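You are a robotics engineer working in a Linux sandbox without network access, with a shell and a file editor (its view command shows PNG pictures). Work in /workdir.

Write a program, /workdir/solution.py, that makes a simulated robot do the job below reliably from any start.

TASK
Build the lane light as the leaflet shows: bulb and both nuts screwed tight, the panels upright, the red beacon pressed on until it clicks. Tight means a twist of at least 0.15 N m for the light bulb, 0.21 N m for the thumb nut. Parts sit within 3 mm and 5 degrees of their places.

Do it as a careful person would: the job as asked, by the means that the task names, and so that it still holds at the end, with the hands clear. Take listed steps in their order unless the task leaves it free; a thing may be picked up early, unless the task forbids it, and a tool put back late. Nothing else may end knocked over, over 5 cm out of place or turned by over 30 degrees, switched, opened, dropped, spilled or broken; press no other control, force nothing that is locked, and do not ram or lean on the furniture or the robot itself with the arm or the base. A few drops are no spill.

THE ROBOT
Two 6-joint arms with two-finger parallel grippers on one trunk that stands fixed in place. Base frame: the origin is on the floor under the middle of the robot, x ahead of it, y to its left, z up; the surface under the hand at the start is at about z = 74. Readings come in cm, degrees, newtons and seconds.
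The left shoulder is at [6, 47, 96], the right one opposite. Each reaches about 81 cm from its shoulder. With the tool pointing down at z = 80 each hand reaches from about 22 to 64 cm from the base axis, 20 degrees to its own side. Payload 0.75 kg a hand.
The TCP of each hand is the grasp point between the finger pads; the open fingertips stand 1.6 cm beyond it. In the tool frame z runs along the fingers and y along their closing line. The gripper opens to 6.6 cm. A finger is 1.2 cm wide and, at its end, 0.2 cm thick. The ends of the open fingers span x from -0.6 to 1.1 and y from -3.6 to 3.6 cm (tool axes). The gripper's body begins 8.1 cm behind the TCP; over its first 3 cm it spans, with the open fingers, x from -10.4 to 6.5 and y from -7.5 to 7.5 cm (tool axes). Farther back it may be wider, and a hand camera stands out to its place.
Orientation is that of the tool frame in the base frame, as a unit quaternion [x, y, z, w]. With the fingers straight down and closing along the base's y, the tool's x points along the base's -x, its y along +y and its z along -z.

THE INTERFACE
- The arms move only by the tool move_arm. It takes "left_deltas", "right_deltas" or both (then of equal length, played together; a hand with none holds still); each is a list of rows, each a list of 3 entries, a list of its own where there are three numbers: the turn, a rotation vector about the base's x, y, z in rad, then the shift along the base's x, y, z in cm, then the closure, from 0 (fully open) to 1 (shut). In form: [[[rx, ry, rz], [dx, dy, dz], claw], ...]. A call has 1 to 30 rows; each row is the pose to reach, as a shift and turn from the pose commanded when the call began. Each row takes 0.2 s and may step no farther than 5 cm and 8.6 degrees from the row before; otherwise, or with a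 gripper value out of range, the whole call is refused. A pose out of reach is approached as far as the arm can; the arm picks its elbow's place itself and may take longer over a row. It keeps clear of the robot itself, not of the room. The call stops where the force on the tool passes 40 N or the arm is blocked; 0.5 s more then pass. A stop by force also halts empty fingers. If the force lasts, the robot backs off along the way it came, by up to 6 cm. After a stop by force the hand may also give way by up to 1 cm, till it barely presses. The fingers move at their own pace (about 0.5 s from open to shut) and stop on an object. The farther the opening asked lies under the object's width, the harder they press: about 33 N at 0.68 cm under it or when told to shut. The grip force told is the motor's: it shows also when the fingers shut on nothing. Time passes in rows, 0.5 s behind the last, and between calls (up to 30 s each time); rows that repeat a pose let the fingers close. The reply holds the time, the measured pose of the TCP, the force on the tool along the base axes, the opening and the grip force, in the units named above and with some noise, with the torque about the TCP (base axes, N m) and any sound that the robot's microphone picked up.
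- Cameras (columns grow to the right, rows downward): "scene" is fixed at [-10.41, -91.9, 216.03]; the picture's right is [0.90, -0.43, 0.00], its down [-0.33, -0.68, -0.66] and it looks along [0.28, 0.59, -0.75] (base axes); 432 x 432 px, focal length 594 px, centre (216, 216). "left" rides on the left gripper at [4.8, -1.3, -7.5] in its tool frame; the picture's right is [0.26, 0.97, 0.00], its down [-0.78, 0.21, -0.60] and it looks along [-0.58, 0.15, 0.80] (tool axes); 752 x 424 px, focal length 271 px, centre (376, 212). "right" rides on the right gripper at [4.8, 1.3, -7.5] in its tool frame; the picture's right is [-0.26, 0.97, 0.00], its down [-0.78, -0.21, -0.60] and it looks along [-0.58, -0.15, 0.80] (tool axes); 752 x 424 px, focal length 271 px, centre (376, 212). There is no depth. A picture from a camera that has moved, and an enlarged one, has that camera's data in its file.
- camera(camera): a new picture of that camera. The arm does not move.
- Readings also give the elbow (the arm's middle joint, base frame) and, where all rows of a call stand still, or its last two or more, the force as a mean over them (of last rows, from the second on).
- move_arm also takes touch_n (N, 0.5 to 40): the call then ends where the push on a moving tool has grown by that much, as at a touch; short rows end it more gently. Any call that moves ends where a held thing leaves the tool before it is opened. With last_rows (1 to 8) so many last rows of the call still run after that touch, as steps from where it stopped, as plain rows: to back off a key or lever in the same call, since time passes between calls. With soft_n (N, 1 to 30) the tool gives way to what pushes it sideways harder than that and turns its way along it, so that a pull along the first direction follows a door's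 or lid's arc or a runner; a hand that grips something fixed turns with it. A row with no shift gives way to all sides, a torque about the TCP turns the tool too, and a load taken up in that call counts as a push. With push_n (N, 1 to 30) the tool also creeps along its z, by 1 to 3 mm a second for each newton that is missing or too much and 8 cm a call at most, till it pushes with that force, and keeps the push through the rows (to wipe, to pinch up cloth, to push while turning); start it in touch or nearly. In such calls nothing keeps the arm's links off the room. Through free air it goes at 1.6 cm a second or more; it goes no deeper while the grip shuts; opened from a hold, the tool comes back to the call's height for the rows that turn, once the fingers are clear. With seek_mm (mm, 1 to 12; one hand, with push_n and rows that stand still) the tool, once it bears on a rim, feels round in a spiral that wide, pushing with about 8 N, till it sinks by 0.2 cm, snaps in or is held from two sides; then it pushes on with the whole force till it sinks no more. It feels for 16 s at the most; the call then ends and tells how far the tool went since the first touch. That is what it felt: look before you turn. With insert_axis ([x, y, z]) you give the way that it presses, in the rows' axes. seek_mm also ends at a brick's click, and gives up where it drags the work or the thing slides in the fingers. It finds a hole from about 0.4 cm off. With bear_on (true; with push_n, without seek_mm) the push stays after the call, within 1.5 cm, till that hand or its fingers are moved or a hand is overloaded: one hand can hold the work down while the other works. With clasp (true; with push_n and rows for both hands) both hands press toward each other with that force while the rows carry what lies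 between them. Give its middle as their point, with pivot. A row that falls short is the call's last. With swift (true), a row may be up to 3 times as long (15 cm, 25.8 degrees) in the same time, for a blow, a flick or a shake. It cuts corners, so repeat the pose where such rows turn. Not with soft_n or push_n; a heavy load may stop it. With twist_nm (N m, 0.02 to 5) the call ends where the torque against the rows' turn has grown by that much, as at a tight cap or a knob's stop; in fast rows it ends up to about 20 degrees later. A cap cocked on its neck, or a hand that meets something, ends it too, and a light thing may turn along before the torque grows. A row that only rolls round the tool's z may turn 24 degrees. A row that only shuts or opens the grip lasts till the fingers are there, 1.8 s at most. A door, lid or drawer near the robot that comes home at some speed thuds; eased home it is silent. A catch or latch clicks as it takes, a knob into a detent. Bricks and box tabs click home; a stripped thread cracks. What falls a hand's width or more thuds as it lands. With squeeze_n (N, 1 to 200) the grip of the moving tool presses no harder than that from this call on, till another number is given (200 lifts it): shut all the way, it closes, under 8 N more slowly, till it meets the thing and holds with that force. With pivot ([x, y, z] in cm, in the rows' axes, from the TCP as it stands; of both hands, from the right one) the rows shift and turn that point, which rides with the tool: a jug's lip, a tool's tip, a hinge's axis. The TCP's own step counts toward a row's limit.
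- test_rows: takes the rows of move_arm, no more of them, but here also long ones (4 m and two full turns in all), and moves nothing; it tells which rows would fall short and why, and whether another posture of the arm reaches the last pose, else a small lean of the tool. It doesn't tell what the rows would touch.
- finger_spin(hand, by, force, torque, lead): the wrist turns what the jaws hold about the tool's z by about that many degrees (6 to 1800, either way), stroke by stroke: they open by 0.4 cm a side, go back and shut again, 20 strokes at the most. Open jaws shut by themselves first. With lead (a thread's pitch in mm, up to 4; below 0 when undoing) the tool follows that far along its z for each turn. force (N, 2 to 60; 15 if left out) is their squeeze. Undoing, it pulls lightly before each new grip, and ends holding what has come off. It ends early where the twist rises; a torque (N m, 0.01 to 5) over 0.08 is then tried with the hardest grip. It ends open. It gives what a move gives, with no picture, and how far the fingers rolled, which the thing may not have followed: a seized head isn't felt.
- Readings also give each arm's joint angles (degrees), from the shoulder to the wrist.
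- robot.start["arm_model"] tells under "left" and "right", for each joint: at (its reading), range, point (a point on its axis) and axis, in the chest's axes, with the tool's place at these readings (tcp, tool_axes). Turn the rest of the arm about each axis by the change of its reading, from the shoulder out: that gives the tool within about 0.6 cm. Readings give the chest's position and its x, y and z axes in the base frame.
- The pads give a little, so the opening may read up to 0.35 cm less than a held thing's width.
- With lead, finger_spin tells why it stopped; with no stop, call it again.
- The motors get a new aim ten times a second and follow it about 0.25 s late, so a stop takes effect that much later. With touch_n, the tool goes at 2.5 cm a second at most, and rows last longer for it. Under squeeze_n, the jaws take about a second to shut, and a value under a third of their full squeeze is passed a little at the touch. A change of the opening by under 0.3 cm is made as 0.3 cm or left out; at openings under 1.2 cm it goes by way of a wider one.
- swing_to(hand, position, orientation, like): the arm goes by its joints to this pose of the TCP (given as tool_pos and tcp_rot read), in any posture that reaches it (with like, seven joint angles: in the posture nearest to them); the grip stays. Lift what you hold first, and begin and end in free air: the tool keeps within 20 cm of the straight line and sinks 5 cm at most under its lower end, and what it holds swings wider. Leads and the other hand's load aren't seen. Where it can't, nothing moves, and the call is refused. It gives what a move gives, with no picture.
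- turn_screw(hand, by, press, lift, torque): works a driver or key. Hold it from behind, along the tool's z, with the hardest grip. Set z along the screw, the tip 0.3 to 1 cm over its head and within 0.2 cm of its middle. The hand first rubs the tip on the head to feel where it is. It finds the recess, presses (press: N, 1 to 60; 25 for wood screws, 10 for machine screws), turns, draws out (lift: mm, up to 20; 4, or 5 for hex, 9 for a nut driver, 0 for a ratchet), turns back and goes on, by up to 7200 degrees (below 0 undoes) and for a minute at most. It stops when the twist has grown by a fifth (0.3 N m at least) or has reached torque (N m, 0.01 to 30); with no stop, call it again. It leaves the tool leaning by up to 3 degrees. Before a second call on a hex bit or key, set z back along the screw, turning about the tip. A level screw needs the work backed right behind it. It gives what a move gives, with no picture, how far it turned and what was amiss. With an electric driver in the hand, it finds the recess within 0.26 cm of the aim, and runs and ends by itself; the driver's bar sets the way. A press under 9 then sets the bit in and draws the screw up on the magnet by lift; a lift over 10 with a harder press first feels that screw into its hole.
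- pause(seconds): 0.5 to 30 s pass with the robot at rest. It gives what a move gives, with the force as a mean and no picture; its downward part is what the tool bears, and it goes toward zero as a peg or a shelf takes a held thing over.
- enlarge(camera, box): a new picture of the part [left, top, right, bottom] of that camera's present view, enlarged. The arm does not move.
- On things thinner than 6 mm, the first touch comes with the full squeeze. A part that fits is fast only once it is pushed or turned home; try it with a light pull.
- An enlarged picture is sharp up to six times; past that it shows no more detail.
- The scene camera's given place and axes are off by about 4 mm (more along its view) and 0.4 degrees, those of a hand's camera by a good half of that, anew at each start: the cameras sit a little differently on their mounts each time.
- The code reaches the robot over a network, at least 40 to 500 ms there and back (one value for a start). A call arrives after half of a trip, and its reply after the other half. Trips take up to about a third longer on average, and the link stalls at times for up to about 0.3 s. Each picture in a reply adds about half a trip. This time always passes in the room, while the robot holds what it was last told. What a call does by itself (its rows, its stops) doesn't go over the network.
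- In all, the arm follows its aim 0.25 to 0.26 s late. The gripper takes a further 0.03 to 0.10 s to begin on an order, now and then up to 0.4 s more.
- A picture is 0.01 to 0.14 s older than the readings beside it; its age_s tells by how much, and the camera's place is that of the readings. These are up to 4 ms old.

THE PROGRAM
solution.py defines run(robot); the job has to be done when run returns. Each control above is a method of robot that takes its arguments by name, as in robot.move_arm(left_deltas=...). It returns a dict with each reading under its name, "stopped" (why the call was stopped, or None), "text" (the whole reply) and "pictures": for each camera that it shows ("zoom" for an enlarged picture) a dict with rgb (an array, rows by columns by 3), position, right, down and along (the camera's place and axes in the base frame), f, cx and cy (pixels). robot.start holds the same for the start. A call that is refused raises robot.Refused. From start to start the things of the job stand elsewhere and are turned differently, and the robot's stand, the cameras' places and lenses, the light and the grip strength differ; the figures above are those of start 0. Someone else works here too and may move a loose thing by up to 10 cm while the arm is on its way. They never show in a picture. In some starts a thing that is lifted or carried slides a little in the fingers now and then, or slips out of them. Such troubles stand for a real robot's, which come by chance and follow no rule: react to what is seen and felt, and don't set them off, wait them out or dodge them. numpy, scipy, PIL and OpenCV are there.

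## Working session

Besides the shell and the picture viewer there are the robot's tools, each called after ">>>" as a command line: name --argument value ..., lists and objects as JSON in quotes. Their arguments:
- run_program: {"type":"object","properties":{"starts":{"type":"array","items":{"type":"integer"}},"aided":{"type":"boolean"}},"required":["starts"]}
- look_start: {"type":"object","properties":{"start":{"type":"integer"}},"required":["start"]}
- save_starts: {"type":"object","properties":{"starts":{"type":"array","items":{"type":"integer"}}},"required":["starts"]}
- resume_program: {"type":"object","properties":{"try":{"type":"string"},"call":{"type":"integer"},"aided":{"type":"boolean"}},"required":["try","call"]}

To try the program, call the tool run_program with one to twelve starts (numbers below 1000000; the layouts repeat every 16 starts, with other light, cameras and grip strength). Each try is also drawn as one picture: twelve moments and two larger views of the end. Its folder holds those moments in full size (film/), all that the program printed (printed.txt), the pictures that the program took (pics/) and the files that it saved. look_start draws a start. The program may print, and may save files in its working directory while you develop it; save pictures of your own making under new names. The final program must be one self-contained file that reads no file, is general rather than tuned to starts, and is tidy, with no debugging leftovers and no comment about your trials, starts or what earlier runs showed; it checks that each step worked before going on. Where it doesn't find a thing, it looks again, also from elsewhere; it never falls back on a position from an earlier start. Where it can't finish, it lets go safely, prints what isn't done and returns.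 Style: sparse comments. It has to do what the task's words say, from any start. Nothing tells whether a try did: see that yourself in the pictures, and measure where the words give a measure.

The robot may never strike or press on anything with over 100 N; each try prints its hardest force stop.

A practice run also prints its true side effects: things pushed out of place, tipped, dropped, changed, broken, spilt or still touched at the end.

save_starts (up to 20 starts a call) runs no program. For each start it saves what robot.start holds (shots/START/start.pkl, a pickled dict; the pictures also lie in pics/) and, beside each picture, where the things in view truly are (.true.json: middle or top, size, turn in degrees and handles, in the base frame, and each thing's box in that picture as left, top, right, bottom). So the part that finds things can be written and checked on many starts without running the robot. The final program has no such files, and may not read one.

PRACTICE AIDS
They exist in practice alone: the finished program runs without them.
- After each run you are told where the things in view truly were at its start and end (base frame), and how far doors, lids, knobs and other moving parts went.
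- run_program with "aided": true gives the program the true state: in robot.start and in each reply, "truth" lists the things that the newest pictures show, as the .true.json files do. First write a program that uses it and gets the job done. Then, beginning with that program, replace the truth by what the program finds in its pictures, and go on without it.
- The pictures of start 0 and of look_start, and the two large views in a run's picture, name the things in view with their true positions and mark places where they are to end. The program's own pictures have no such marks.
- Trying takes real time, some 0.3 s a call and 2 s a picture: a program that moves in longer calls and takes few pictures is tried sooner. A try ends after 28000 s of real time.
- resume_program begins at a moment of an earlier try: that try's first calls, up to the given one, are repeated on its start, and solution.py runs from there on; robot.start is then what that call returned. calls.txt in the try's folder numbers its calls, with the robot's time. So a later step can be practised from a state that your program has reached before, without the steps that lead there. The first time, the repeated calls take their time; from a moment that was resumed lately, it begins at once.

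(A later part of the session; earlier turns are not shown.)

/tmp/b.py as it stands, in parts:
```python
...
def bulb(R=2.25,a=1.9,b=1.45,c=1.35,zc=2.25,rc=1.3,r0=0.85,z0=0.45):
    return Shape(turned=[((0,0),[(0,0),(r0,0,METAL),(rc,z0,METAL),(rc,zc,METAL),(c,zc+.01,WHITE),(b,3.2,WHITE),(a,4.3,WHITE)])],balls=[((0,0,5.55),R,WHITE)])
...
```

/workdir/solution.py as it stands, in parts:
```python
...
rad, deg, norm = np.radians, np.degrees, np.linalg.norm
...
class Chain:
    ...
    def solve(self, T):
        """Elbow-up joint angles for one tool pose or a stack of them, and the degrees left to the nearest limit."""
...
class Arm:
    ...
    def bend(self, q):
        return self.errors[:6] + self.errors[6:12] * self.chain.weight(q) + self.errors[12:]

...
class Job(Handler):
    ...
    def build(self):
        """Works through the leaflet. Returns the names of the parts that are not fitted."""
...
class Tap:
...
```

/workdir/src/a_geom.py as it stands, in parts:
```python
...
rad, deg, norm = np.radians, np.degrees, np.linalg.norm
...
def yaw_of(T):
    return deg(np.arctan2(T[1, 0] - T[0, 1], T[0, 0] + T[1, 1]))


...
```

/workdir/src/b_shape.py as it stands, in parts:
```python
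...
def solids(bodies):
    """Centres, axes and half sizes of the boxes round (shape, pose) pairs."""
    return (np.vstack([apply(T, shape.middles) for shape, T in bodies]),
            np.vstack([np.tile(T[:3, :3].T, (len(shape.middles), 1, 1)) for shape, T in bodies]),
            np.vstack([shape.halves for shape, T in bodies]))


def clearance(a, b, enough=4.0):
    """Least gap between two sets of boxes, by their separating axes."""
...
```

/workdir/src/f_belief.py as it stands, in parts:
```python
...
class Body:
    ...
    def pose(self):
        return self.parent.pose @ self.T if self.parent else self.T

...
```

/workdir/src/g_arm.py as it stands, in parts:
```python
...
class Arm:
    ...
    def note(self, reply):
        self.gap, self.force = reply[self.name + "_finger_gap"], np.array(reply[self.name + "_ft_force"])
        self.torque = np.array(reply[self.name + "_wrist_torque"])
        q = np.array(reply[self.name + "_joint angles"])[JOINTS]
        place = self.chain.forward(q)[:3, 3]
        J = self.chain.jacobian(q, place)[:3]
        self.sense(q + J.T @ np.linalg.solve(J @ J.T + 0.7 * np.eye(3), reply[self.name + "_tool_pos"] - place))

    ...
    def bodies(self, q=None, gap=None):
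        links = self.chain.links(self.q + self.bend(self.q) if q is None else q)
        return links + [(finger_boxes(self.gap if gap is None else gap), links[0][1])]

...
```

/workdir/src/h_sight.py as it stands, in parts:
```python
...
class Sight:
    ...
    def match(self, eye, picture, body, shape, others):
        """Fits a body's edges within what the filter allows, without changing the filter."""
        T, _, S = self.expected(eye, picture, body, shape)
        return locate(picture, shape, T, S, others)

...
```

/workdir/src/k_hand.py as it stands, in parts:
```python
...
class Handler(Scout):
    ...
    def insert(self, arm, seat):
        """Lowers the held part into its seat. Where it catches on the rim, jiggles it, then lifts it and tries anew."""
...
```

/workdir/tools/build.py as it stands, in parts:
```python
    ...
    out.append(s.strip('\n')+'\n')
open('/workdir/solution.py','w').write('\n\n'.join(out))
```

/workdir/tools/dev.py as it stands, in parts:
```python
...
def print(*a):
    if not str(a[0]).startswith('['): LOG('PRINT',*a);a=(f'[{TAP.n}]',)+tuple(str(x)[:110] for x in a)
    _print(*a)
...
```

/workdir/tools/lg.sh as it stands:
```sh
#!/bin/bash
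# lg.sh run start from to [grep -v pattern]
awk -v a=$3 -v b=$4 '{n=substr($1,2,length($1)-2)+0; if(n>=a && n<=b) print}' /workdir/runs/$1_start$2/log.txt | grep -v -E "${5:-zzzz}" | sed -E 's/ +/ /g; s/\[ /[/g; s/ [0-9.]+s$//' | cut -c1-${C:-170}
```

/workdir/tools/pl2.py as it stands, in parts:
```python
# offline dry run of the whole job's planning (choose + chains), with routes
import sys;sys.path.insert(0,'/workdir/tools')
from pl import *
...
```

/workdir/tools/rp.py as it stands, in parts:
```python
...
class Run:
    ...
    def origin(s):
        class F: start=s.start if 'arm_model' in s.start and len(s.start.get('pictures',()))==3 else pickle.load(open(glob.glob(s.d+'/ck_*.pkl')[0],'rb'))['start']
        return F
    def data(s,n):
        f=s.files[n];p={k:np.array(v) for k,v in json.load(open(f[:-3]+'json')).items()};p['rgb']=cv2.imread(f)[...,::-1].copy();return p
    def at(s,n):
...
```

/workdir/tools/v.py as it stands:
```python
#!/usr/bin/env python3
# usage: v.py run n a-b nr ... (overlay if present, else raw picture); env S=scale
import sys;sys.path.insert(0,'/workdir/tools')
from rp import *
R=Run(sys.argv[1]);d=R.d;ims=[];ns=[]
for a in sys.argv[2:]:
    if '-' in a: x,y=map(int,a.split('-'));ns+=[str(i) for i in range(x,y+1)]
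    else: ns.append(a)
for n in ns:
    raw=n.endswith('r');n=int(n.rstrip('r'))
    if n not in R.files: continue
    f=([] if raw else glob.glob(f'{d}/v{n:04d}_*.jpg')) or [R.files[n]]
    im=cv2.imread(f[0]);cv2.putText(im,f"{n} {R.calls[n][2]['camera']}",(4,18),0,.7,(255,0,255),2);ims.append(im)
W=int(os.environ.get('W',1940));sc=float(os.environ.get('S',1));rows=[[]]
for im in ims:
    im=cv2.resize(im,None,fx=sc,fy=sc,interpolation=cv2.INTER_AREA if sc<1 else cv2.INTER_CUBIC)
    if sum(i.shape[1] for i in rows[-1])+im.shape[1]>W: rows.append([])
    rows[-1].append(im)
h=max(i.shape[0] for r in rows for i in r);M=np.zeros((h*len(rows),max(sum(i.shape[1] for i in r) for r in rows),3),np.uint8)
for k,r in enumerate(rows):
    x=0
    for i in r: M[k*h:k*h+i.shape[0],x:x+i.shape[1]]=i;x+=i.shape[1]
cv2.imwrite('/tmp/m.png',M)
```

```bash
cd /workdir; cat > /tmp/a.py <<'E'
import sys;sys.path.insert(0,'/workdir/tools')
from rp import *
for name,ns in (('026/2',(150,151,153)),('026/13',(202,203,205)),('026/11',(374,375,377))):
    R=Run(name)
    for n in ns:
        c=R.calls[n];print(name,n,c[1],{k:v for k,v in c[2].items() if 'deltas' not in k})
        for k,v in c[2].items():
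            if 'deltas' in k and n==ns[-1]:
                for r in v[:8]: print('    ',deg(r[0]),np.array(r[1]),r[2])
                print('    rows',len(v))
        print('  ',c[3]['text'].replace('\n',' | ')[:700] if n==ns[-1] else {k:v for k,v in c[3].items() if k.startswith('left') and ('gap' in k or 'grip' in k or 'pos' in k)})
E
python3 /tmp/a.py; cat runs/026_start2/printed.txt | head -30
```

```text
026/2 150 move_arm {'squeeze_n': 200}
   {'left_tool_pos': [55.11, 35.08, 84.94], 'left_finger_gap': 0.31, 'left_grip_force': 22.7}
026/2 151 move_arm {}
   {'left_tool_pos': [55.26, 34.99, 88.39], 'left_finger_gap': 0.31, 'left_grip_force': 22.8}
026/2 153 move_arm {}
     [-0.78 -0.28 -0.6 ] [ 0.37 -0.33  2.74] 1.0
     [-1.21 -0.41 -1.03] [ 0.53 -0.52  5.46] 1.0
     [-1.3  -0.42 -1.22] [ 0.49 -0.57  8.16] 1.0
     [-1.11 -0.34 -1.14] [ 0.28 -0.49 10.83] 1.0
     [-0.65 -0.2  -0.74] [-0.1  -0.28 13.47] 1.0
     [ 0.03 -0.02  0.01] [-0.63  0.05 16.06] 1.0
     [0.45 2.75 0.98] [-0.38 -1.4  15.22] 1.0
     [1.03 5.36 2.11] [-0.19 -2.86 14.38] 1.0
    rows 30
   time: 351.8 | left_tool_pos: [55.98, 34.53, 100.2] | left_tcp_rot: [0.45, 0.83, -0.124, 0.305] | left_ft_force: [0.2, 0.1, -1.7] | left_wrist_torque: [-0.01, -0.06, 0.04] | left_finger_gap: 0.0 | left_grip_force: 17.4 | left_joint angles: [3.9, 14.4, 0.0, 90.5, 34.8, 52.2, -69.2] | left_elbow: [19.19, 46.1, 123.59] | right_tool_pos: [44.73, -31.92, 102.41] | right_tcp_rot: [-0.588, 0.71, 0.25, 0.296] | right_ft_force: [1.3, -0.9, 0.7] | right_wrist_torque: [-0.03, 0.0, 0.04] | right_finger_gap: 6.59 | right_grip_force: 0.0 | right_joint angles: [1.6, 3.3, 0.0, 104.6, 48.4, 69.3, -94.6] | right_elbow: [13.7, -46.8, 125.6] | left joints allow a turn about the tool's z of: [100.0, -240.0] | che
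026/13 202 move_arm {'squeeze_n': 200}
   {'left_tool_pos': [45.06, 25.81, 84.79], 'left_finger_gap': 0.31, 'left_grip_force': 32.7}
026/13 203 move_arm {}
   {'left_tool_pos': [45.05, 25.71, 88.28], 'left_finger_gap': 0.27, 'left_grip_force': 32.9}
026/13 205 move_arm {}
     [ 0.01  0.02 -0.  ] [-0.   -0.01 -0.04] 1.0
     [-0.88 -0.04  4.1 ] [ 0.   -0.91  1.1 ] 1.0
     [-1.79 -0.08  8.19] [-0.05 -1.8   2.26] 1.0
     [-2.67 -0.06 12.28] [-0.13 -2.6   3.42] 1.0
     [-3.57 -0.01 16.35] [-0.26 -3.38  4.58] 1.0
     [-4.47  0.07 20.42] [-0.44 -4.14  5.76] 1.0
     [-5.38  0.19 24.48] [-0.68 -4.88  6.95] 1.0
     [-6.29  0.34 28.52] [-0.96 -5.59  8.15] 1.0
    rows 22
   time: 352.9 | left_tool_pos: [45.07, 22.5, 92.48] | left_tcp_rot: [0.502, 0.863, 0.029, 0.054] | left_ft_force: [-1.5, 0.8, -0.4] | left_wrist_torque: [-0.05, -0.13, 0.01] | left_finger_gap: 0.0 | left_grip_force: 26.0 | left_joint angles: [33.7, 19.8, 0.0, 89.5, -4.1, 64.9, -25.2] | left_elbow: [19.1, 38.3, 122.2] | right_tool_pos: [42.32, -31.96, 101.67] | right_tcp_rot: [0.662, -0.652, -0.276, -0.246] | right_ft_force: [0.4, 0.0, -0.2] | right_wrist_torque: [0.02, -0.01, -0.01] | right_finger_gap: 6.59 | right_grip_force: 0.0 | right_joint angles: [2.0, 5.3, 0.0, 102.5, 44.5, 78.4, -100.7] | right_elbow: [14.7, -46.7, 125.3] | left joints allow a turn about the tool's z of: [150.0, -200.0
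026/11 374 move_arm {'squeeze_n': 200}
   {'left_tool_pos': [54.19, 30.33, 84.67], 'left_finger_gap': 0.34, 'left_grip_force': 21.6}
026/11 375 move_arm {}
   {'left_tool_pos': [54.12, 30.41, 88.01], 'left_finger_gap': 0.34, 'left_grip_force': 21.2}
026/11 377 move_arm {}
     [-0.28  0.04 -0.2 ] [ 0.09 -0.12  2.5 ] 1.0
     [-0.36  0.11 -0.31] [ 0.04 -0.14  4.99] 1.0
     [-0.26  0.12 -0.26] [-0.14 -0.08  7.51] 1.0
     [-0.    0.14 -0.09] [-0.46  0.07 10.  ] 1.0
     [-0.02  1.22 -2.36] [-0.24 -2.71 10.17] 1.0
     [ 0.08  2.3  -4.59] [-0.25 -5.51 10.29] 1.0
     [ 0.08  2.53 -6.78] [-0.55 -8.31 11.15] 1.0
     [ 0.14  2.76 -8.92] [ -1.09 -11.08  11.98] 1.0
    rows 16
   time: 591.1 | left_tool_pos: [54.35, 30.22, 95.8] | left_tcp_rot: [0.565, 0.784, -0.146, 0.211] | left_ft_force: [0.7, -0.4, -1.5] | left_wrist_torque: [-0.01, -0.05, 0.05] | left_finger_gap: 0.0 | left_grip_force: 15.1 | left_joint angles: [9.4, 22.1, 0.0, 84.2, 29.5, 61.7, -73.6] | left_elbow: [22.6, 44.3, 121.49] | right_tool_pos: [23.63, -34.36, 114.44] | right_tcp_rot: [-0.391, 0.875, 0.136, 0.253] | right_ft_force: [0.6, 0.8, -1.0] | right_wrist_torque: [-0.02, -0.08, -0.05] | right_finger_gap: 6.6 | right_grip_force: 0.0 | right_joint angles: [19.7, -44.6, 0.0, 116.0, 17.6, 80.0, -27.1] | right_elbow: [-9.79, -52.71, 121.62] | left joints allow a turn about the tool's z of: [100.0, -2
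[153] setback: the side panel slipped out of the fingers
[237] setback: did not find the side panel
[315] setback: did not find the side panel
[393] setback: did not find the side panel
[472] setback: did not find the side panel
[498] setback: the side panel is not where it was
[580] setback: did not find the side panel
[581] Not done: side panel, side panel, number panel, number panel, roof, thumb nut, thumb nut, beacon
```

```bash
cd /workdir; for s in 2 3 4 5 6 7 8 9 10 11 12 13; do echo "== $s"; grep -E "PRINT|!!|STEP" runs/026_start$s/log.txt | grep -v "torque" | cut -c1-130 | awk '{printf "%s; ", $0} END {print ""}' | sed -E 's/ +/ /g; s/PRINT setback://g' | cut -c1-1200; done
```

```text
== 2
[27] STEP bulb t=42; [138] STEP side panel t=319; [153] !! row 5 (left hand): the held thing left the tool []; [153]  the side panel slipped out of the fingers; [155] STEP side panel t=355; [237]  did not find the side panel; [237] STEP side panel t=467; [315]  did not find the side panel; [315] STEP side panel t=580; [393]  did not find the side panel; [393] STEP side panel t=704; [472]  did not find the side panel; [472] STEP side panel t=824; [498]  the side panel is not where it was; [499] STEP side panel t=880; [580]  did not find the side panel; [581] PRINT Not done: side panel, side panel, number panel, number panel, roof, thumb nut, thumb nut, beacon; 
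== 3
[29] STEP bulb t=34; [126] STEP side panel t=217; [193] STEP side panel t=304; [249] STEP number panel t=363; [300] STEP number panel t=413; [348] STEP roof t=468; [352]  the roof is not where it was; [353] STEP roof t=482; [431] STEP thumb nut t=558; [595] STEP thumb nut t=929; [735] !! row 14 (right hand): the held thing left the tool []; [749] !! row 22 (right hand): the held thing left the tool []; [810] !! row 23 (right hand): the held thing left the tool []; [870] STEP beacon t=1497; [919] !! ['heard: snap']; [931] PRINT The lane light is built.; 
== 4
[29] STEP bulb t=43; [129] STEP side panel t=257; [180] STEP side panel t=323; [231] STEP number panel t=384; [278] STEP number panel t=449; [329] STEP roof t=518; [370] STEP thumb nut t=569; [576] STEP thumb nut t=1135; [719] STEP beacon t=1494; [785] !! ['heard: snap']; [796] PRINT The lane light is built.; 
== 5
[27] STEP bulb t=36; [36] !! row 1 (left hand): the arm was blocked (hand on something outside) []; [36]  the hand met something; [37] STEP bulb t=51; [43] !! row 2 (left hand): the force on the tool passed its limit at 54 N (the readings are from after the stop) []; [43]  the hand met something; [44] STEP bulb t=57; [51] !! row 1 (left hand): the force on the tool passed its limit at 50 N (the readings are from after the stop) []; [51]  the hand met something; [52] STEP bulb t=65; [59] !! row 1 (left hand): the force on the tool passed its limit at 52 N (the readings are from after the stop) []; [59]  the hand met something; [60] STEP bulb t=73; [67] !! row 1 (left hand): the force on the tool passed its limit at 41 N (the readings are from after the stop) []; [67]  the hand met something; [68] STEP bulb t=80; [75] !! row 1 (left hand): the force on the tool passed its limit at 46 N (the readings are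 from after the stop) []; [75]  the hand met something; [76] STEP bulb t=88; [83] !! row 1 (left hand): the force on the tool passed its limit at 44 N (the readings are from after the stop) []; [83]  the hand met something; [85] PRINT Not done: bulb, side panel, side panel, number pane
== 6
[30] STEP bulb t=45; [163] STEP side panel t=343; [211] STEP side panel t=408; [265] STEP number panel t=474; [314] STEP number panel t=538; [367] STEP roof t=603; [462] STEP thumb nut t=778; [517]  row 1 steps farther than a row can; nothing moved; [518]  row 1 steps farther than a row can; nothing moved; [518]  row 1 steps farther than a row can; nothing moved; [518]  row 1 steps farther than a row can; nothing moved; [518]  row 1 steps farther than a row can; nothing moved; [518]  row 1 steps farther than a row can; nothing moved; [518]  row 1 steps farther than a row can; nothing moved; [518]  row 1 steps farther than a row can; nothing moved; [518]  row 1 steps farther than a row can; nothing moved; [518]  row 1 steps farther than a row can; nothing moved; [518] PRINT Not done: thumb nut, thumb nut, beacon; 
== 7
[26] STEP bulb t=37; [72]  row 4 steps farther than a row can; nothing moved; [73] STEP bulb t=118; [73]  row 2 steps farther than a row can; nothing moved; [74] STEP bulb t=120; [123] STEP side panel t=257; [170] STEP side panel t=311; [219] STEP number panel t=374; [272] STEP number panel t=449; [324] STEP roof t=523; [368] STEP thumb nut t=592; [539] !! row 27 (left hand): the held thing left the tool []; [557] !! row 20 (left hand): the force on the tool passed its limit at 40 N (the readings are from after the stop) []; [581] STEP thumb nut t=1083; [726] STEP beacon t=1450; [796] !! ['heard: snap']; [808] PRINT The lane light is built.; 
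== 8
[35] STEP bulb t=47; [134] STEP side panel t=249; [182] STEP side panel t=306; [232] STEP number panel t=368; [282] STEP number panel t=428; [335] STEP roof t=497; [377] STEP thumb nut t=546; [529] STEP thumb nut t=909; [741] STEP beacon t=1454; [791] !! ['heard: snap']; [802] PRINT The lane light is built.; 
== 9
[26] STEP bulb t=35; [127] STEP side panel t=268; [178] STEP side panel t=335; [226] STEP number panel t=400; [273] STEP number panel t=468; [325] STEP roof t=540; [410] STEP thumb nut t=679; [450] !! row 5 (right hand): the force on the tool passed its limit at 40 N (the readings are from after the stop) []; [450]  the hand met something; [451]  row 1 steps farther than a row can; nothing moved; [452]  row 1 steps farther than a row can; nothing moved; [452]  row 1 steps farther than a row can; nothing moved; [452]  row 1 steps farther than a row can; nothing moved; [452]  row 1 steps farther than a row can; nothing moved; [452]  row 1 steps farther than a row can; nothing moved; [452]  row 1 steps farther than a row can; nothing moved; [452]  row 1 steps farther than a row can; nothing moved; [452]  row 1 steps farther than a row can; nothing moved; [452] PRINT Not done: thumb nut, thumb nut, beacon; 
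== 10
[27] STEP bulb t=30; [191] STEP side panel t=288; [238] STEP side panel t=342; [285] STEP number panel t=399; [330] STEP number panel t=452; [385] STEP roof t=508; [431] STEP thumb nut t=561; [578] STEP thumb nut t=915; [801] STEP beacon t=1447; [875] !! ['heard: snap']; [886] PRINT The lane light is built.; 
== 11
[25] STEP bulb t=28; [199] STEP side panel t=365; [265] STEP side panel t=455; [314] STEP number panel t=509; [361] STEP number panel t=564; [377] !! row 4 (left hand): the held thing left the tool []; [377]  the number panel slipped out of the fingers; [379] STEP number panel t=594; [386]  the number panel is not where it was; [387] STEP number panel t=603; [394]  the number panel is not where it was; [395] STEP number panel t=612; [402]  the number panel is not where it was; [403] STEP number panel t=620; [410]  the number panel is not where it was; [411] STEP number panel t=629; [418]  the number panel is not where it was; [419] STEP number panel t=638; [487] STEP roof t=700; [493]  the roof is not where it was; [494] STEP roof t=716; [548] STEP thumb nut t=777; [686] !! row 27 (left hand): the force on the tool passed its limit at 46 N (the readings are from after the stop) []; [701] !! row 27 (left hand): the force on the tool passed its limit at 45 N (the readings are from after the stop) []; [734] STEP thumb nut t=1179; [958] STEP beacon t=1769; [1009] !! ['heard: snap']; [1020] PRINT The lane light is built.; 
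== 12
[30] STEP bulb t=48; [133] STEP side panel t=274; [184] STEP side panel t=345; [229] STEP number panel t=409; [277] STEP number panel t=476; [333] STEP roof t=552; [378] STEP thumb nut t=623; [581] STEP thumb nut t=1198; [730] STEP beacon t=1578; [791] !! ['heard: snap']; [802] PRINT The lane light is built.; 
== 13
[28] STEP bulb t=36; [133] STEP side panel t=264; [190] STEP side panel t=329; [205] !! row 5 (left hand): the held thing left the tool []; [205]  the side panel slipped out of the fingers; [207] STEP side panel t=356; [287]  did not find the side panel; [287] STEP side panel t=428; [367]  did not find the side panel; [367] STEP side panel t=505; [447]  did not find the side panel; [447] STEP side panel t=583; [528]  did not find the side panel; [528] STEP side panel t=660; [608]  did not find the side panel; [608] STEP side panel t=735; [688]  did not find the side panel; [689] PRINT Not done: side panel, number panel, number panel, roof, thumb nut, thumb nut, beacon; 
```

```bash
cd /workdir; ls runs/026_start2/film runs/026_start2/pics | head -30; python3 - <<'E'
import cv2,glob,numpy as np
ims=[]
for s in (2,13):
    fs=sorted(glob.glob(f'/workdir/runs/026_start{s}/film/*'))
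    print(fs[-3:],[cv2.imread(f).shape for f in fs[-3:]])
E
tools/lg.sh 026 11 377 425 "straight|settle" | cut -c1-120
```

```text
runs/026_start2/film:
00_0s.png
01_71s.png
02_176s.png
03_342s.png
04_508s.png
05_598s.png
06_693s.png
07_780s.png
08_869s.png
09_921s.png
10_964s.png
11_1010s.png

runs/026_start2/pics:
000_left.json
000_left.png
000_right.json
000_right.png
000_scene.json
000_scene.png
002_left.json
002_left.png
004_left.json
004_left.png
008_right.json
008_right.png
010_right.json
010_right.png
015_scene.json
['/workdir/runs/026_start2/film/09_921s.png', '/workdir/runs/026_start2/film/10_964s.png', '/workdir/runs/026_start2/film/11_1010s.png'] [(400, 640, 3), (400, 640, 3), (400, 640, 3)]
['/workdir/runs/026_start13/film/09_753s.png', '/workdir/runs/026_start13/film/10_791s.png', '/workdir/runs/026_start13/film/11_820s.png'] [(400, 640, 3), (400, 640, 3), (400, 640, 3)]
[377] !! row 4 (left hand): the held thing left the tool []
[377] PRINT setback: the number panel slipped out of the fingers
[378] grip left (2.0,) gap 2.00 0.00
[379] STEP number panel t=594
[380] travel left [45.34 31.8 102.16] miss [0.17 -0.02 0.5 -0.09 -0.27 0.58]
[381] see left panel rack NO 0/0 [0. 0. 0. 0. 0. 0.]
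[381] see left number panel ok 34/50 [-0.14 -0.06 -0.18 0.64 -1.55 -0.24]
[382] see right panel rack NO 12/20 [0.01 -0.11 -0.14 -0.09 0.04 -0.03]
[382] see right number panel ok 46/47 [-0.88 0.65 0.13 -2.08 0.55 -3.17]
[383] see scene panel rack ok 85/103 [0.36 0.65 -0.35 -0.17 0. -0.14]
[383] see scene number panel ok 90/92 [-0.86 0.43 0.56 2.02 -1.1 2.87]
[384] plan number panel [46.19 -1.19] rest 0 l30(4.5) 0
[384] plan number panel [46.19 -1.19] rest 2.5 l24(3.7) 0
[384] plan number panel [46.19 -1.19] rest 0 l30(4.5) 0
[385] travel left [51.95 33.75 90.81] miss [0. 0.05 0.32 -0.16 -0.71 -0.25]
[386] see left number panel NO 59/117 [0.3 0.46 -0.13 -0.09 0.05 0.63]
[386] PRINT setback: the number panel is not where it was
[387] STEP number panel t=603
[388] travel left [45.25 31.75 101.58] miss [0.08 -0.07 -0.09 0.36 0.38 -0.09]
[389] see left panel rack NO 12/20 [-0. 0.01 -0. 0.01 -0. -0.01]
[389] see left number panel ok 34/49 [-0.15 -0.07 -0.22 0.67 -1.54 -0.22]
[390] see right panel rack NO 11/24 [0. 0.03 0.01 0.01 0. 0. ]
[390] see right number panel ok 49/50 [-0.8 0.62 0.3 -4.08 1.74 -6.6 ]
[391] see scene panel rack ok 87/103 [0.32 0.58 -0.31 -0.12 -0.02 -0.08]
[391] see scene number panel ok 91/92 [-0.39 0.55 0.2 3.9 -2.21 6.26]
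[392] plan number panel [46.19 -1.19] rest 0 l30(4.5) 0
[392] plan number panel [46.19 -1.19] rest 2.5 l24(3.7) 0
[392] plan number panel [46.19 -1.19] rest 0 l30(4.5) 0
[393] travel left [52.04 33.84 90.58] miss [-0.04 -0.12 0.12 -0.03 -0.07 -0.19]
[394] see left number panel NO 61/119 [0.18 0.25 -0.05 -0.07 0.04 0.41]
[394] PRINT setback: the number panel is not where it was
[395] STEP number panel t=612
[396] travel left [44.89 31.91 101.58] miss [-0.28 0.1 -0.09 0.1 -0.02 0.16]
[397] see left panel rack NO 11/22 [0.02 0.01 0.01 0. -0.02 0.01]
[397] see left number panel ok 30/43 [-0.14 -0.06 -0.23 0.61 -1.39 -0.17]
[398] see right panel rack NO 13/26 [0.02 0.13 -0. 0.03 0.03 -0.02]
[398] see right number panel ok 48/49 [-0.88 0.57 -0.07 -3.67 1.38 -5.78]
[399] see scene panel rack ok 86/106 [0.29 0.52 -0.28 -0.08 -0.02 -0.07]
[399] see scene number panel ok 92/93 [-0.65 -0.1 0.84 3.58 -2.03 5.12]
[400] plan number panel [46.2 -1.19] rest 0 l30(4.5) 0
[400] plan number panel [46.2 -1.19] rest 2.5 l24(3.7) 0
[400] plan number panel [46.2 -1.19] rest 0 l30(4.5) 0
[401] travel left [51.66 33.52 90.58] miss [-0.23 -0.05 0.07 0.02 0.12 -0.01]
[402] see left number panel NO 59/118 [0.41 0.58 -0.16 -0.14 0.16 0.71]
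[402] PRINT setback: the number panel is not where it was
[403] STEP number panel t=620
[404] travel left [45.06 31.79 101.64] miss [-0.11 -0.03 -0.03 0.35 0.49 0.32]
[405] see left panel rack ok 15/24 [0.04 -0.03 0.04 -0.03 -0.06 -0.02]
[405] see left number panel ok 38/53 [-0.11 -0.03 -0.06 0.72 -2.28 -0.21]
[406] see right panel rack NO 14/25 [-0.01 -0.07 0.01 -0.01 -0.02 0.01]
[406] see right number panel ok 47/48 [-1.06 0.48 0.07 -2.86 1.73 -4.46]
[407] see scene panel rack ok 87/107 [0.27 0.5 -0.27 -0.06 -0.01 -0.05]
[407] see scene number panel ok 90/93 [-0.4 0.07 0.54 2.77 -1.58 3.89]
[408] plan number panel [46.19 -1.19] rest 0 l30(4.5) 0
[408] plan number panel [46.19 -1.19] rest 2.5 l24(3.7) 0
[408] plan number panel [46.19 -1.19] rest 0 l30(4.5) 0
[409] travel left [51.94 33.49 90.78] miss [0.05 -0.09 0.25 -0.12 -0.32 -0.47]
[410] see left number panel NO 59/118 [0.39 0.6 -0.18 0. 0.05 0.71]
[410] PRINT setback: the number panel is not where it was
[411] STEP number panel t=629
[412] travel left [45.23 31.94 101.54] miss [0.05 0.12 -0.13 0.09 0.32 0.03]
[413] see left panel rack NO 12/22 [-0.01 -0.01 0. -0.01 0. -0. ]
[413] see left number panel ok 35/49 [-0.14 -0.06 -0.22 0.66 -1.61 -0.19]
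[414] see right panel rack NO 12/26 [-0.02 -0.08 0.02 -0.01 -0.03 0.01]
[414] see right number panel ok 48/49 [-0.87 0.58 -0.01 -3.76 1.66 -5.9 ]
[415] see scene panel rack ok 89/106 [0.24 0.44 -0.24 -0.05 -0.02 -0.05]
[415] see scene number panel ok 92/93 [-0.56 0.1 0.71 3.79 -2.13 5.4 ]
[416] plan number panel [46.2 -1.19] rest 0 l30(4.5) 0
[416] plan number panel [46.2 -1.19] rest 2.5 l24(3.7) 0
[416] plan number panel [46.2 -1.19] rest 0 l30(4.5) 0
[417] travel left [51.99 33.68 90.72] miss [0.05 0.01 0.22 -0.34 -0.18 -0.27]
[418] see left number panel NO 58/118 [0.3 0.44 -0.13 -0.06 0.14 0.36]
[418] PRINT setback: the number panel is not where it was
[419] STEP number panel t=638
[420] travel left [45.04 31.93 101.69] miss [-0.14 0.11 0.02 0.06 0.23 -0.05]
[421] see left panel rack NO 8/19 [-0. 0. -0. 0. -0. -0.]
[421] see left number panel ok 34/48 [-0.15 -0.06 -0.24 0.65 -1.65 -0.11]
[422] see right panel rack NO 11/26 [-0.02 -0.07 0.02 -0.01 -0.02 0.01]
[422] see right number panel ok 48/49 [-0.87 0.58 0.01 -3.74 1.76 -6.02]
[423] see scene panel rack ok 90/106 [0.22 0.4 -0.22 -0.04 -0.02 -0.03]
[423] see scene number panel ok 91/92 [-0.55 0.11 0.68 3.77 -2.15 5.44]
[424] plan number panel [46.2 -1.19] rest 0 l30(4.5) 0
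[424] plan number panel [46.2 -1.19] rest 2.5 l24(3.7) 0
[424] plan number panel [46.2 -1.19] rest 0 l30(4.5) 0
[425] travel left [51.96 33.67 90.55] miss [0.01 -0.02 0.06 -0.23 -0.03 0.08]
```

View /workdir/runs/026_start13/film.png

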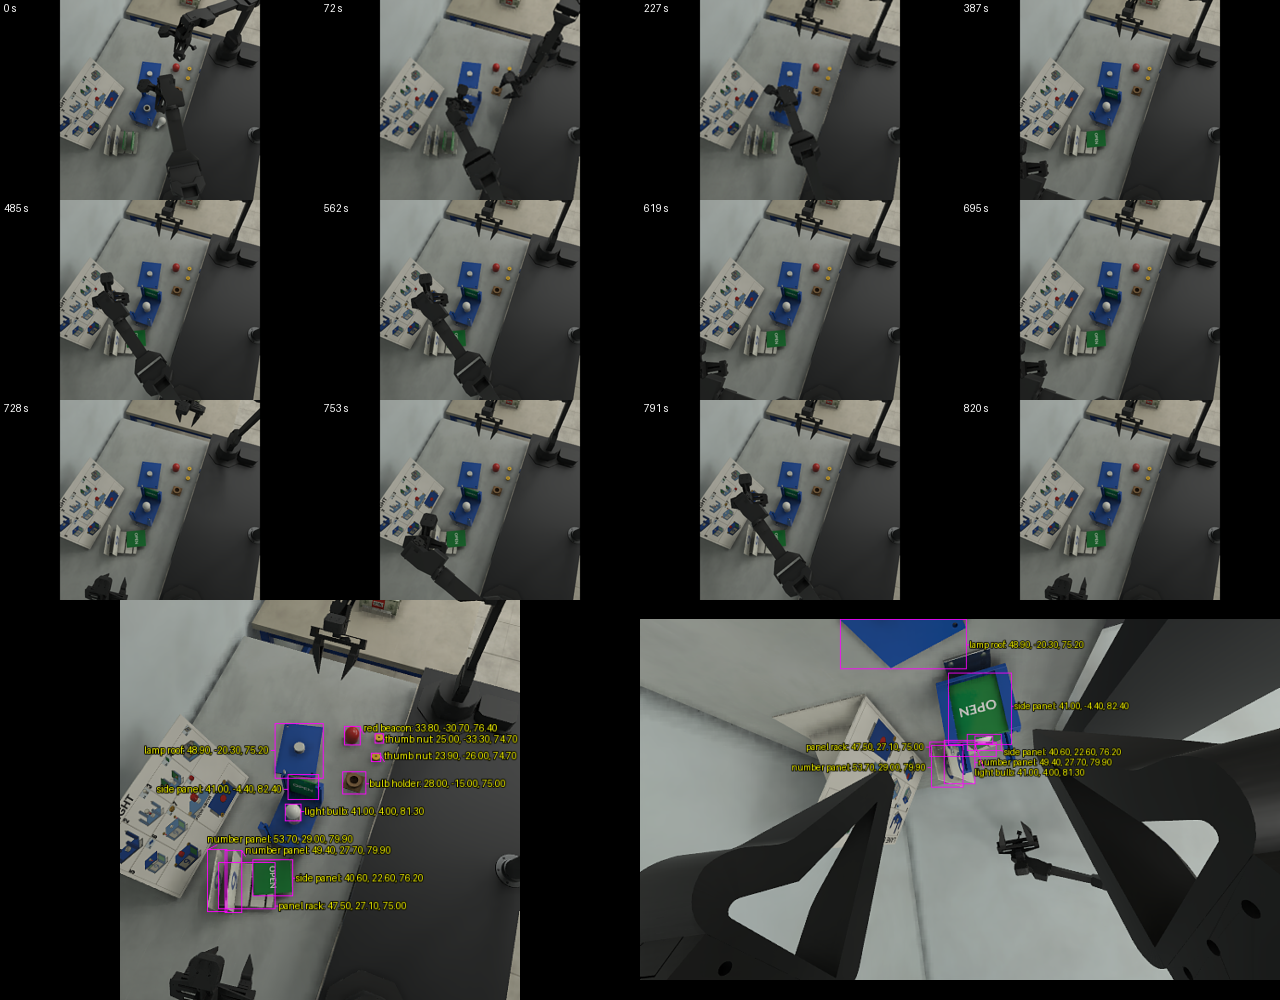

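```bash
cd /workdir; python3 - <<'E'
import re,numpy as np
for s in range(2,14):
    L=open(f'runs/026_start{s}/log.txt').read().split('\n');held=None;out=[]
    for l in L:
        m=re.match(r'\[(\d+)\]\s+pick (.*) in hand \[(.*)\]',l)
        if m:
            held=m[2];v=np.array(m[3].split(),float);out.append(f'{held[:6]}@{m[1]}'+('' if np.abs(v[:3]).max()<.35 and np.abs(v[3:]).max()<3.5 else f'{v.round(1)}'))
            continue
        if 'grip' in l and '(0' not in l: held=None
        m=re.match(r'\[(\d+)\]\s+see (\w+) (.*) (ok|NO) (\d+)/(\d+) \[(.*)\]',l)
        if m and m[3]==held and m[4]=='ok':
            v=np.array(m[7].split(),float)
            if m[2]!='scene' and (np.abs(v[:3]).max()>.45 or np.abs(v[3:]).max()>4): out.append(f'  !{m[1]}{m[2][0]}{v.round(1)}')
    print(s,' '.join(out).replace('  ',' '))
E
```

```text
2 bulb@41 side p@152
3 bulb@42 side p@141 side p@158 side p@208 number@267[-0.1 0.5 0.2 -2.4 -0.1 0.5] number@313 roof@369  !397r[ 0.1 -0.1 0.1 -2.1 -4.4 0.2] thumb @446 thumb @609 beacon@883
4 bulb@42 side p@142 side p@194 number@245 number@295 roof@343 thumb @383 thumb @591 beacon@734
5 
6 bulb@43  !45r[ 0. -0.1 -0.  4.7 5.4 -3.2] bulb@69 side p@177 side p@225 number@279 number@331  !338r[ 0.  0.8 0.1 1.6 -0.2 0.2] thumb @381 roof@406 roof@431 thumb @478
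7 bulb@38  !46r[ 0. -0. -0.  0. -5.1 2.3] side p@134 side p@183 number@234  !242r[-0.3 0.2 -0.5 -0.2 2.1 -0.1]  !246r[ 0. -0.  0.6 0.3 -0.5 0.1] number@287 roof@338 thumb @381 thumb @404 thumb @594 beacon@741 beacon@768
8 bulb@48 side p@148 side p@197 number@245 number@298  !306r[ 0.  0.3 -1.8 -0.3 -0.1 0.3] roof@350 thumb @392 thumb @545 beacon@757
9 bulb@40 side p@140 side p@191 number@239 number@286 thumb @338 roof@360 roof@382 thumb @424  !447r[ 0.2 0.2 -0.4 -8.8 8.  1. ]
10 bulb@40 bulb@92  !129r[-0.  0.  0.  0. -0.  7.3] side p@204 side p@252 number@301 number@344 roof@400 thumb @445 thumb @592 beacon@817 beacon@841
11 bulb@38 side p@213 side p@231 side p@279 number@331[-0.4 0. -0.  0.3 -1.8 0.6]  !337r[ 0.1 -0.  0.6 -1.7 0.4 0.5] number@376 number@438  !444r[ 0.1 0.5 0.  2.2 -0.3 0.5] roof@513 thumb @564 thumb @750 beacon@971
12 bulb@44[-0.4 -0.1 0.  0.4 -0.1 0.4] side p@147 side p@196 number@242 number@292  !299r[ 0.1 0.6 0.4 1.4 -0.7 -0.3] roof@348 thumb @393 thumb @595 beacon@745
13 bulb@41 side p@147  !154r[ 1. -0. -0.4 0.1 -3.9 0.6]  !175r[-0.1 -0. -0.5 -0.  1.1 -0. ] side p@204
```

```bash
cd /workdir; tools/lg.sh 026 5 26 37 "zzz" | cut -c1-150; S=0.6 tools/v.py 026/5 29-35
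```

```text
[26] see right base ok 114/124 [1.73 -0.96 -0.33 -0.52 -0.34 -1.45]
[26] see right roof ok 93/99 [-0.2 -0.33 0.26 0.02 -0.05 -0.2 ]
[26] see right bulb holder ok 30/35 [0.04 0.06 -0.12 0.06 -0.02 0.04]
[27] see right base ok 225/239 [0.04 0.04 -0.04 0.11 -0.21 -0.05]
[27] STEP bulb t=36
[28] plan bulb [51. 14.58] rest 0.9 l36(6.5) 0
[29] travel left [37.25 11.64 82.85] miss [-0.23 -0.35 0.18 -1.04 -1.07 0. ]
[30] see left bulb ok 112/117 [0.85 0.59 0.36 0.19 0.1 0.38]
[31] straight left [-0.99 -1.05 0.12 -0.34 0.33 -1.91] F [-0.6 -8.3 1.4]
[32] see left bulb ok 113/116 [0.02 -0.01 -0.09 -0.07 0.04 0.03]
[36] !! row 1 (left hand): the arm was blocked (hand on something outside) []
[36] PRINT setback: the hand met something
[37] straight left [0.52 -0.34 0.97 -1.11 -1.01 0.2 ] F [1.3 -1.2 -2.2]
[37] STEP bulb t=51
```

View /workdir/runs/026_start5/film.png

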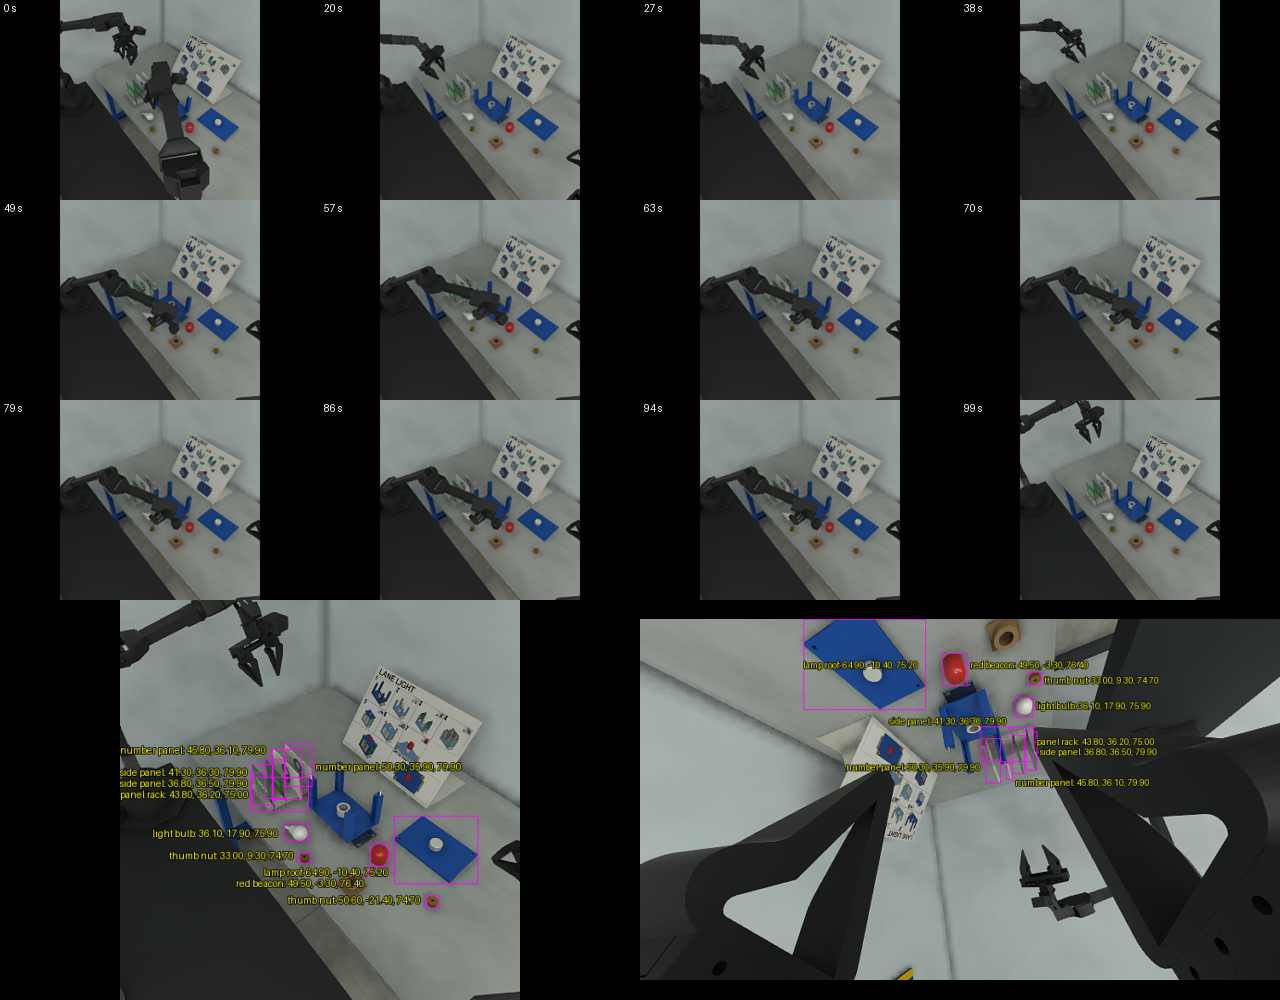

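```bash
cd /workdir; cat > /tmp/a.py <<'E'
import sys;sys.path.insert(0,'/workdir/tools')
from rp import *
R=Run('026/5');j,eye,pic=R.at(32);a=j.arms[0]
for n in (29,31,33,34,35,36,41,42,43):
    c=R.calls[n]
    if c[1]!='move_arm': continue
    a.note(c[3]);print(n,a.q,a.pose[:3,3],a.pose[:3,2],'F',a.force,'T',a.torque)
    for k,b in enumerate(a.bodies()):
        for i in range(len(b[0].middles)):
            s=solids([b]);s=tuple(x[i:i+1] for x in s)
            for t in j.things:
                g=clearance(s,solids([(t.kind.shape,t.pose)]))
                if g<1.5 and t is not j.bulb and n in(31,36,43): print('     ',k,i,t.kind.name,round(g,2))
print(j.lamp.pose[:3,3],yaw_of(j.lamp.pose),j.bulb.pose)
print(R.calls[36][3]['text'][-600:])
E
python3 /tmp/a.py; S=0.8 tools/v.py 026/5 30 32 39
```

```text
29 [ 54.89  64.83  36.12 -13.9  118.1  -27.  ] [36.86 11.12 82.46] [-0.12  0.65 -0.75] F [-1.7  2.3  1.2] T [-0.04 -0.02 -0.01]
31 [ 54.51  63.7   42.29 -14.1  114.29 -28.  ] [36.7  12.31 80.78] [-0.12  0.67 -0.74] F [-0.6 -8.3  1.4] T [-0.05 -0.5  -0.4 ]
      0 0 base -0.62
      4 6 base 1.32
33 [ 54.49  63.63  42.52 -14.2  114.   -28.  ] [36.75 12.34 80.72] [-0.12  0.67 -0.74] F [-6.9 -8.9  4.5] T [-0.03 -0.99 -0.94]
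34 [ 54.4   63.68  43.28 -14.1  113.49 -27.4 ] [36.69 12.54 80.35] [-0.12  0.67 -0.73] F [-10.7  -8.5   7.1] T [-0.21 -1.49 -1.29]
35 [ 54.32  63.83  42.91 -14.09 113.99 -27.8 ] [36.71 12.58 80.43] [-0.13  0.67 -0.73] F [-21.    2.1   7.1] T [-0.36 -1.57 -1.38]
36 [ 54.41  63.64  42.92 -13.89 114.1  -27.9 ] [36.61 12.49 80.59] [-0.13  0.67 -0.73] F [-4.5  6.7  1.6] T [-0.11 -0.09 -0.03]
      0 0 base -0.62
      4 6 base 1.38
41 [ 54.19  61.51  41.6  -15.4  113.5  -25.9 ] [37.87 11.85 82.73] [-0.08  0.64 -0.77] F [  8.8 -19.3  29.1] T [-0.49 -1.87 -0.75]
43 [ 54.39  61.23  42.41 -15.9  113.09 -25.5 ] [37.81 11.94 82.68] [-0.07  0.64 -0.76] F [-2.4  3.2 -0.4] T [-0.02 -0.06 -0.05]
      0 0 base -1.18
      4 6 base 0.51
[51.33 14.46 76.95] -0.31947154446838244 [[ 0.04  0.98  0.2  36.94]
 [-0.19  0.21 -0.96 16.86]
 [-0.98  0.    0.19 76.25]
 [ 0.    0.    0.    1.  ]]

right_tool_pos: [44.36, -32.15, 114.32]
right_tcp_rot: [-0.617, 0.727, 0.195, 0.23]
right_ft_force: [-0.1, 0.5, -0.1]
right_wrist_torque: [-0.06, 0.01, 0.02]
right_finger_gap: 6.57
right_grip_force: 0.1
right_joint angles: [5.5, 2.1, 0.0, 78.5, 33.7, 89.3, -72.5]
right_elbow: [12.99, -46.3, 125.78]
left joints allow a turn about the tool's z of: [140.0, -200.0]
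chest position: [0.0, 0.0, 96.01]
chest axes: [[1.0, 0.0, 0.0], [0.0, 1.0, 0.0], [0.0, 0.0, 1.0]]
stops so far: 1
stopped in row 1 (left hand): the arm was blocked (hand on something outside); the commanded pose is now the measured one
```

View /workdir/runs/026_start5/film/05_57s.png

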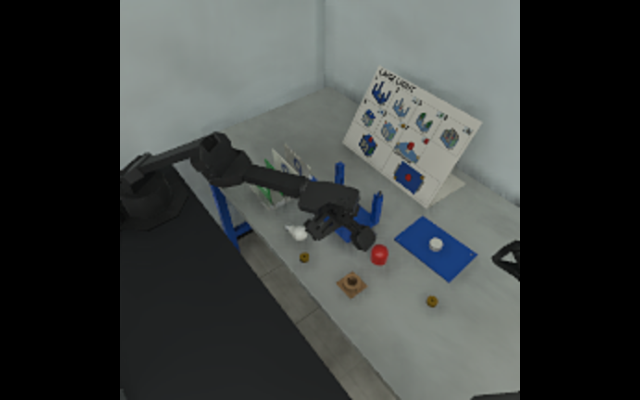

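```bash
cd /workdir; C=140 tools/lg.sh 026 6 478 518 "see scene|see .* (base|roof) ok" | tail -42; C=140 tools/lg.sh 026 7 66 76 "see" 
```

```text
[499] watch 0.06 [0.01 -0.09 1.47] lean [0.17 0.5 ]
[500] settle right True 1 [0.01 -0.09 0.02 -0.41 0.07 -0.03] -> [-0.03 0.02 0.06 -0. 0.22 -0.06]
[501] see right thumb nut ok 40/46 [-0. -0. 0.01 0.03 -0.02 0.03]
[502] see left base NO 10/11 [0. 0. -0. 0. 0. 0.]
[502] see left thumb nut ok 27/27 [-0.01 -0. -0. 0.01 -0.01 -0.04]
[503] watch 0.05 [-0.04 0.02 1.5 ] lean [0.33 -0.01]
[504] straight right [0.11 -0.05 0.05 -0.06 -0.4 -0.16] F [-0.7 0.1 1.9]
[505] straight right [0.19 0.04 0.5 0.37 -0.81 -0.14] F [1.1 0.1 4.7]
[506] send right 2 F [-5.1 -5. 7.9] T [0.02 -0.07 0.02] gap 2.60 [56.81 5.05 91.66] [30.25 30.66]
[506] straight right [0.24 0.07 0.75 0.84 -0.71 -0.27] F [-5.1 -5. 7.9]
[506] sink to 0.60 got 1.06 F [-5.1 -5. 7.9]
[507] shake (1.0,)
[508] straight right [0.18 0.08 0.41 0.31 -0.4 0.09] F [-5.3 -5.5 1.4]
[509] send right 2 F [0.2 0. 7. ] T [-0.03 -0.02 0.05] gap 2.60 [56.83 5.18 91.67] [30.12 30.91]
[509] straight right [0.27 0.2 0.65 0.92 -0.82 0.11] F [0.2 0. 7. ]
[510] send right 2 F [-2.9 -3.5 9. ] T [0.08 -0.04 0. ] gap 2.60 [56.85 5.18 91.67] [30.31 30.9 ]
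[510] straight right [0.29 0.19 0.89 0.91 -1.12 0.12] F [-2.9 -3.5 9. ]
[510] sink to 0.60 got 1.07 F [-2.9 -3.5 9. ]
[511] shake (1.7,)
[512] straight right [0.17 0.12 0.44 0.5 -0.7 0. ] F [-5.5 -5.6 0. ]
[513] send right 2 F [1.6 1. 7. ] T [-0.03 0.08 -0.03] gap 2.60 [56.76 5.11 91.7 ] [30.22 30.56]
[513] straight right [0.2 0.13 0.64 0.5 -0.86 -0.02] F [1.6 1. 7. ]
[514] send right 2 F [1.7 1.2 9.2] T [-0.1 0.13 -0.01] gap 2.60 [56.85 5.19 91.68] [30.54 30.83]
[514] straight right [0.29 0.21 0.88 0.99 -1.26 -0.12] F [1.7 1.2 9.2]
[514] sink to 0.60 got 1.08 F [1.7 1.2 9.2]
[515] see right thumb nut ok 32/42 [0. 0. 0. -0.48 0.58 -0.09]
[516] see left base NO 0/0 [0. 0. 0. 0. 0. 0.]
[516] see left thumb nut ok 29/29 [0.01 0.02 -0. 0.07 -0.1 0.04]
[517] watch 0.06 [0.31 0.28 1.08] lean [-0.64 -0.52]
[517] PRINT setback: row 1 steps farther than a row can; nothing moved
[518] straight left [-0.03 -0.03 0.13 -0.1 0.12 -0.1 ] F [1.1 -0.1 -0.7]
[518] PRINT setback: row 1 steps farther than a row can; nothing moved
[518] PRINT setback: row 1 steps farther than a row can; nothing moved
[518] PRINT setback: row 1 steps farther than a row can; nothing moved
[518] PRINT setback: row 1 steps farther than a row can; nothing moved
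[518] PRINT setback: row 1 steps farther than a row can; nothing moved
[518] PRINT setback: row 1 steps farther than a row can; nothing moved
[518] PRINT setback: row 1 steps farther than a row can; nothing moved
[518] PRINT setback: row 1 steps farther than a row can; nothing moved
[518] PRINT setback: row 1 steps farther than a row can; nothing moved
[518] PRINT Not done: thumb nut, thumb nut, beacon
[518] end: sim 856.40 real 1213.98 cpu 151.74
[66] grip left (6.6,) gap 6.58 0.00
[67] straight left [0.2 -0.2 0.02 -0.54 -0.23 0.11] F [1.9 -1.3 -2.4]
[70] check bulb [0.01 -0.02 6.96 0.52 0.53]
[70] arc left tilt 0 (np.float64(-80.0), 270)
[72] travel right [29.39 -37.77 103.01] miss [0.32 -0.1 0.03 0.09 -0.15 -0.12]
[72] PRINT setback: row 4 steps farther than a row can; nothing moved
[73] straight left [-0.11 0.19 0.08 -0.08 0.01 -0.14] F [2. -1.8 -3. ]
[73] STEP bulb t=118
[73] arc left tilt 0 (np.float64(-80.0), 270)
[73] PRINT setback: row 2 steps farther than a row can; nothing moved
[74] straight left [-0.05 0.01 -0.1 0.43 -0.17 -0.18] F [-0.2 -0.3 -2.6]
[74] STEP bulb t=120
[74] arc left tilt 0 (np.float64(-80.0), 270)
[76] travel left [41.42 23.74 87.92] miss [0.01 0.12 0.18 -0.03 -0.24 0.17]
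```

```bash
cd /workdir; cat > tools/replay.py <<'E'
# replay a run offline with its own solution.py: M,job=replay('026/6',517) stops when call 518 is asked for
import sys,os;sys.path.insert(0,'/workdir/tools')
from rp import *
import types,gc
class Stop(BaseException): pass
def replay(name,upto,src=None):
    R=Run(name);M=types.ModuleType('sol');sys.modules['sol']=M;exec(compile(open(src or R.d+'/solution.py').read(),'sol','exec'),M.__dict__)
    class Robot:
        start=R.start;n=0
        class Refused(Exception): pass
        def __getattr__(s,nm):
            def call(**k):
                if s.n>=upto: M.last=(nm,k);M.frame=sys._getframe(1);raise Stop
                c=R.calls[s.n+1]
                for key,rows in k.items():
                    if 'deltas' in key:
                        d=np.diff(np.array([[0]*6]+[r[0]+r[1] for r in rows]),axis=0)
                        if (norm(d[:,3:],axis=1).max()>5 or deg(norm(d[:,:3],axis=1)).max()>8.6) and c[2].get(key)!=rows: raise s.Refused('step')
                assert c[1]==nm,(s.n,nm,c[1]);s.n+=1;r=dict(c[3])
                if s.n in R.files: r['pictures']={'zoom' if nm=='enlarge' else k['camera']:R.data(s.n)}
                return r
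            return call
    os.makedirs('/tmp/rp',exist_ok=True);os.chdir('/tmp/rp');rb=Robot();M.TAP=M.Tap(rb);j=M.Job(M.TAP)
    try: j.build()
    except Stop: pass
    return M,j
E
cat > /tmp/a.py <<'E'
import sys;sys.path.insert(0,'/workdir/tools')
from replay import *
M,j=replay('026/6',517)
print(M.last);a=j.arms[1];print(a.q,a.command,a.slack,a.bend(a.q),a.chain.solve(a.pose))
f=M.frame
while f and f.f_code.co_name!='follow': f=f.f_back
print(f.f_locals['path'],f.f_locals['rows'])
E
time python3 /tmp/a.py 2>&1 | tail -20
```

```text
('move_arm', {'right_deltas': [[[0.045655156827318216, -0.048078765314553615, -0.0014738249800638349], [0.3039642266103897, 0.2054654373806315, 5.009539436138979], 1.0], [[0.04030783984421986, -0.04155609045623221, -8.338004937371285e-05], [0.1297496479347302, 0.04964002811051671, 5.735370353871346], 1.0]]})
[45.9 54.8 42.2 -0.5 34.5  2.9] [45.96 54.74 42.35  0.07 35.22  2.48] [ 0.06  1.35  0.87  0.58  0.72 -0.42] [-0.01  0.13 -0.17 -0.29 -0.69 -1.34] (array([45.9 , 54.94, 42.03, -0.79, 33.81,  1.56]), np.float64(11.06184070740953))
[array([45.89, 54.15, 41.8 , -0.3 , 36.03,  2.71]), array([45.87, 53.55, 41.29, -0.12, 37.61,  2.55])] [(array([45.89, 54.15, 41.8 , -0.3 , 36.03,  2.71]), array([ 0.06, -1.06, -0.52,  0.11,  0.24, -0.1 ])), (array([45.87, 53.55, 41.29, -0.12, 37.61,  2.55]), array([ 0.06, -1.06, -0.52,  0.11,  0.24, -0.1 ]))]
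real	1m52.965s
user	1m52.385s
sys	0m0.624s
```

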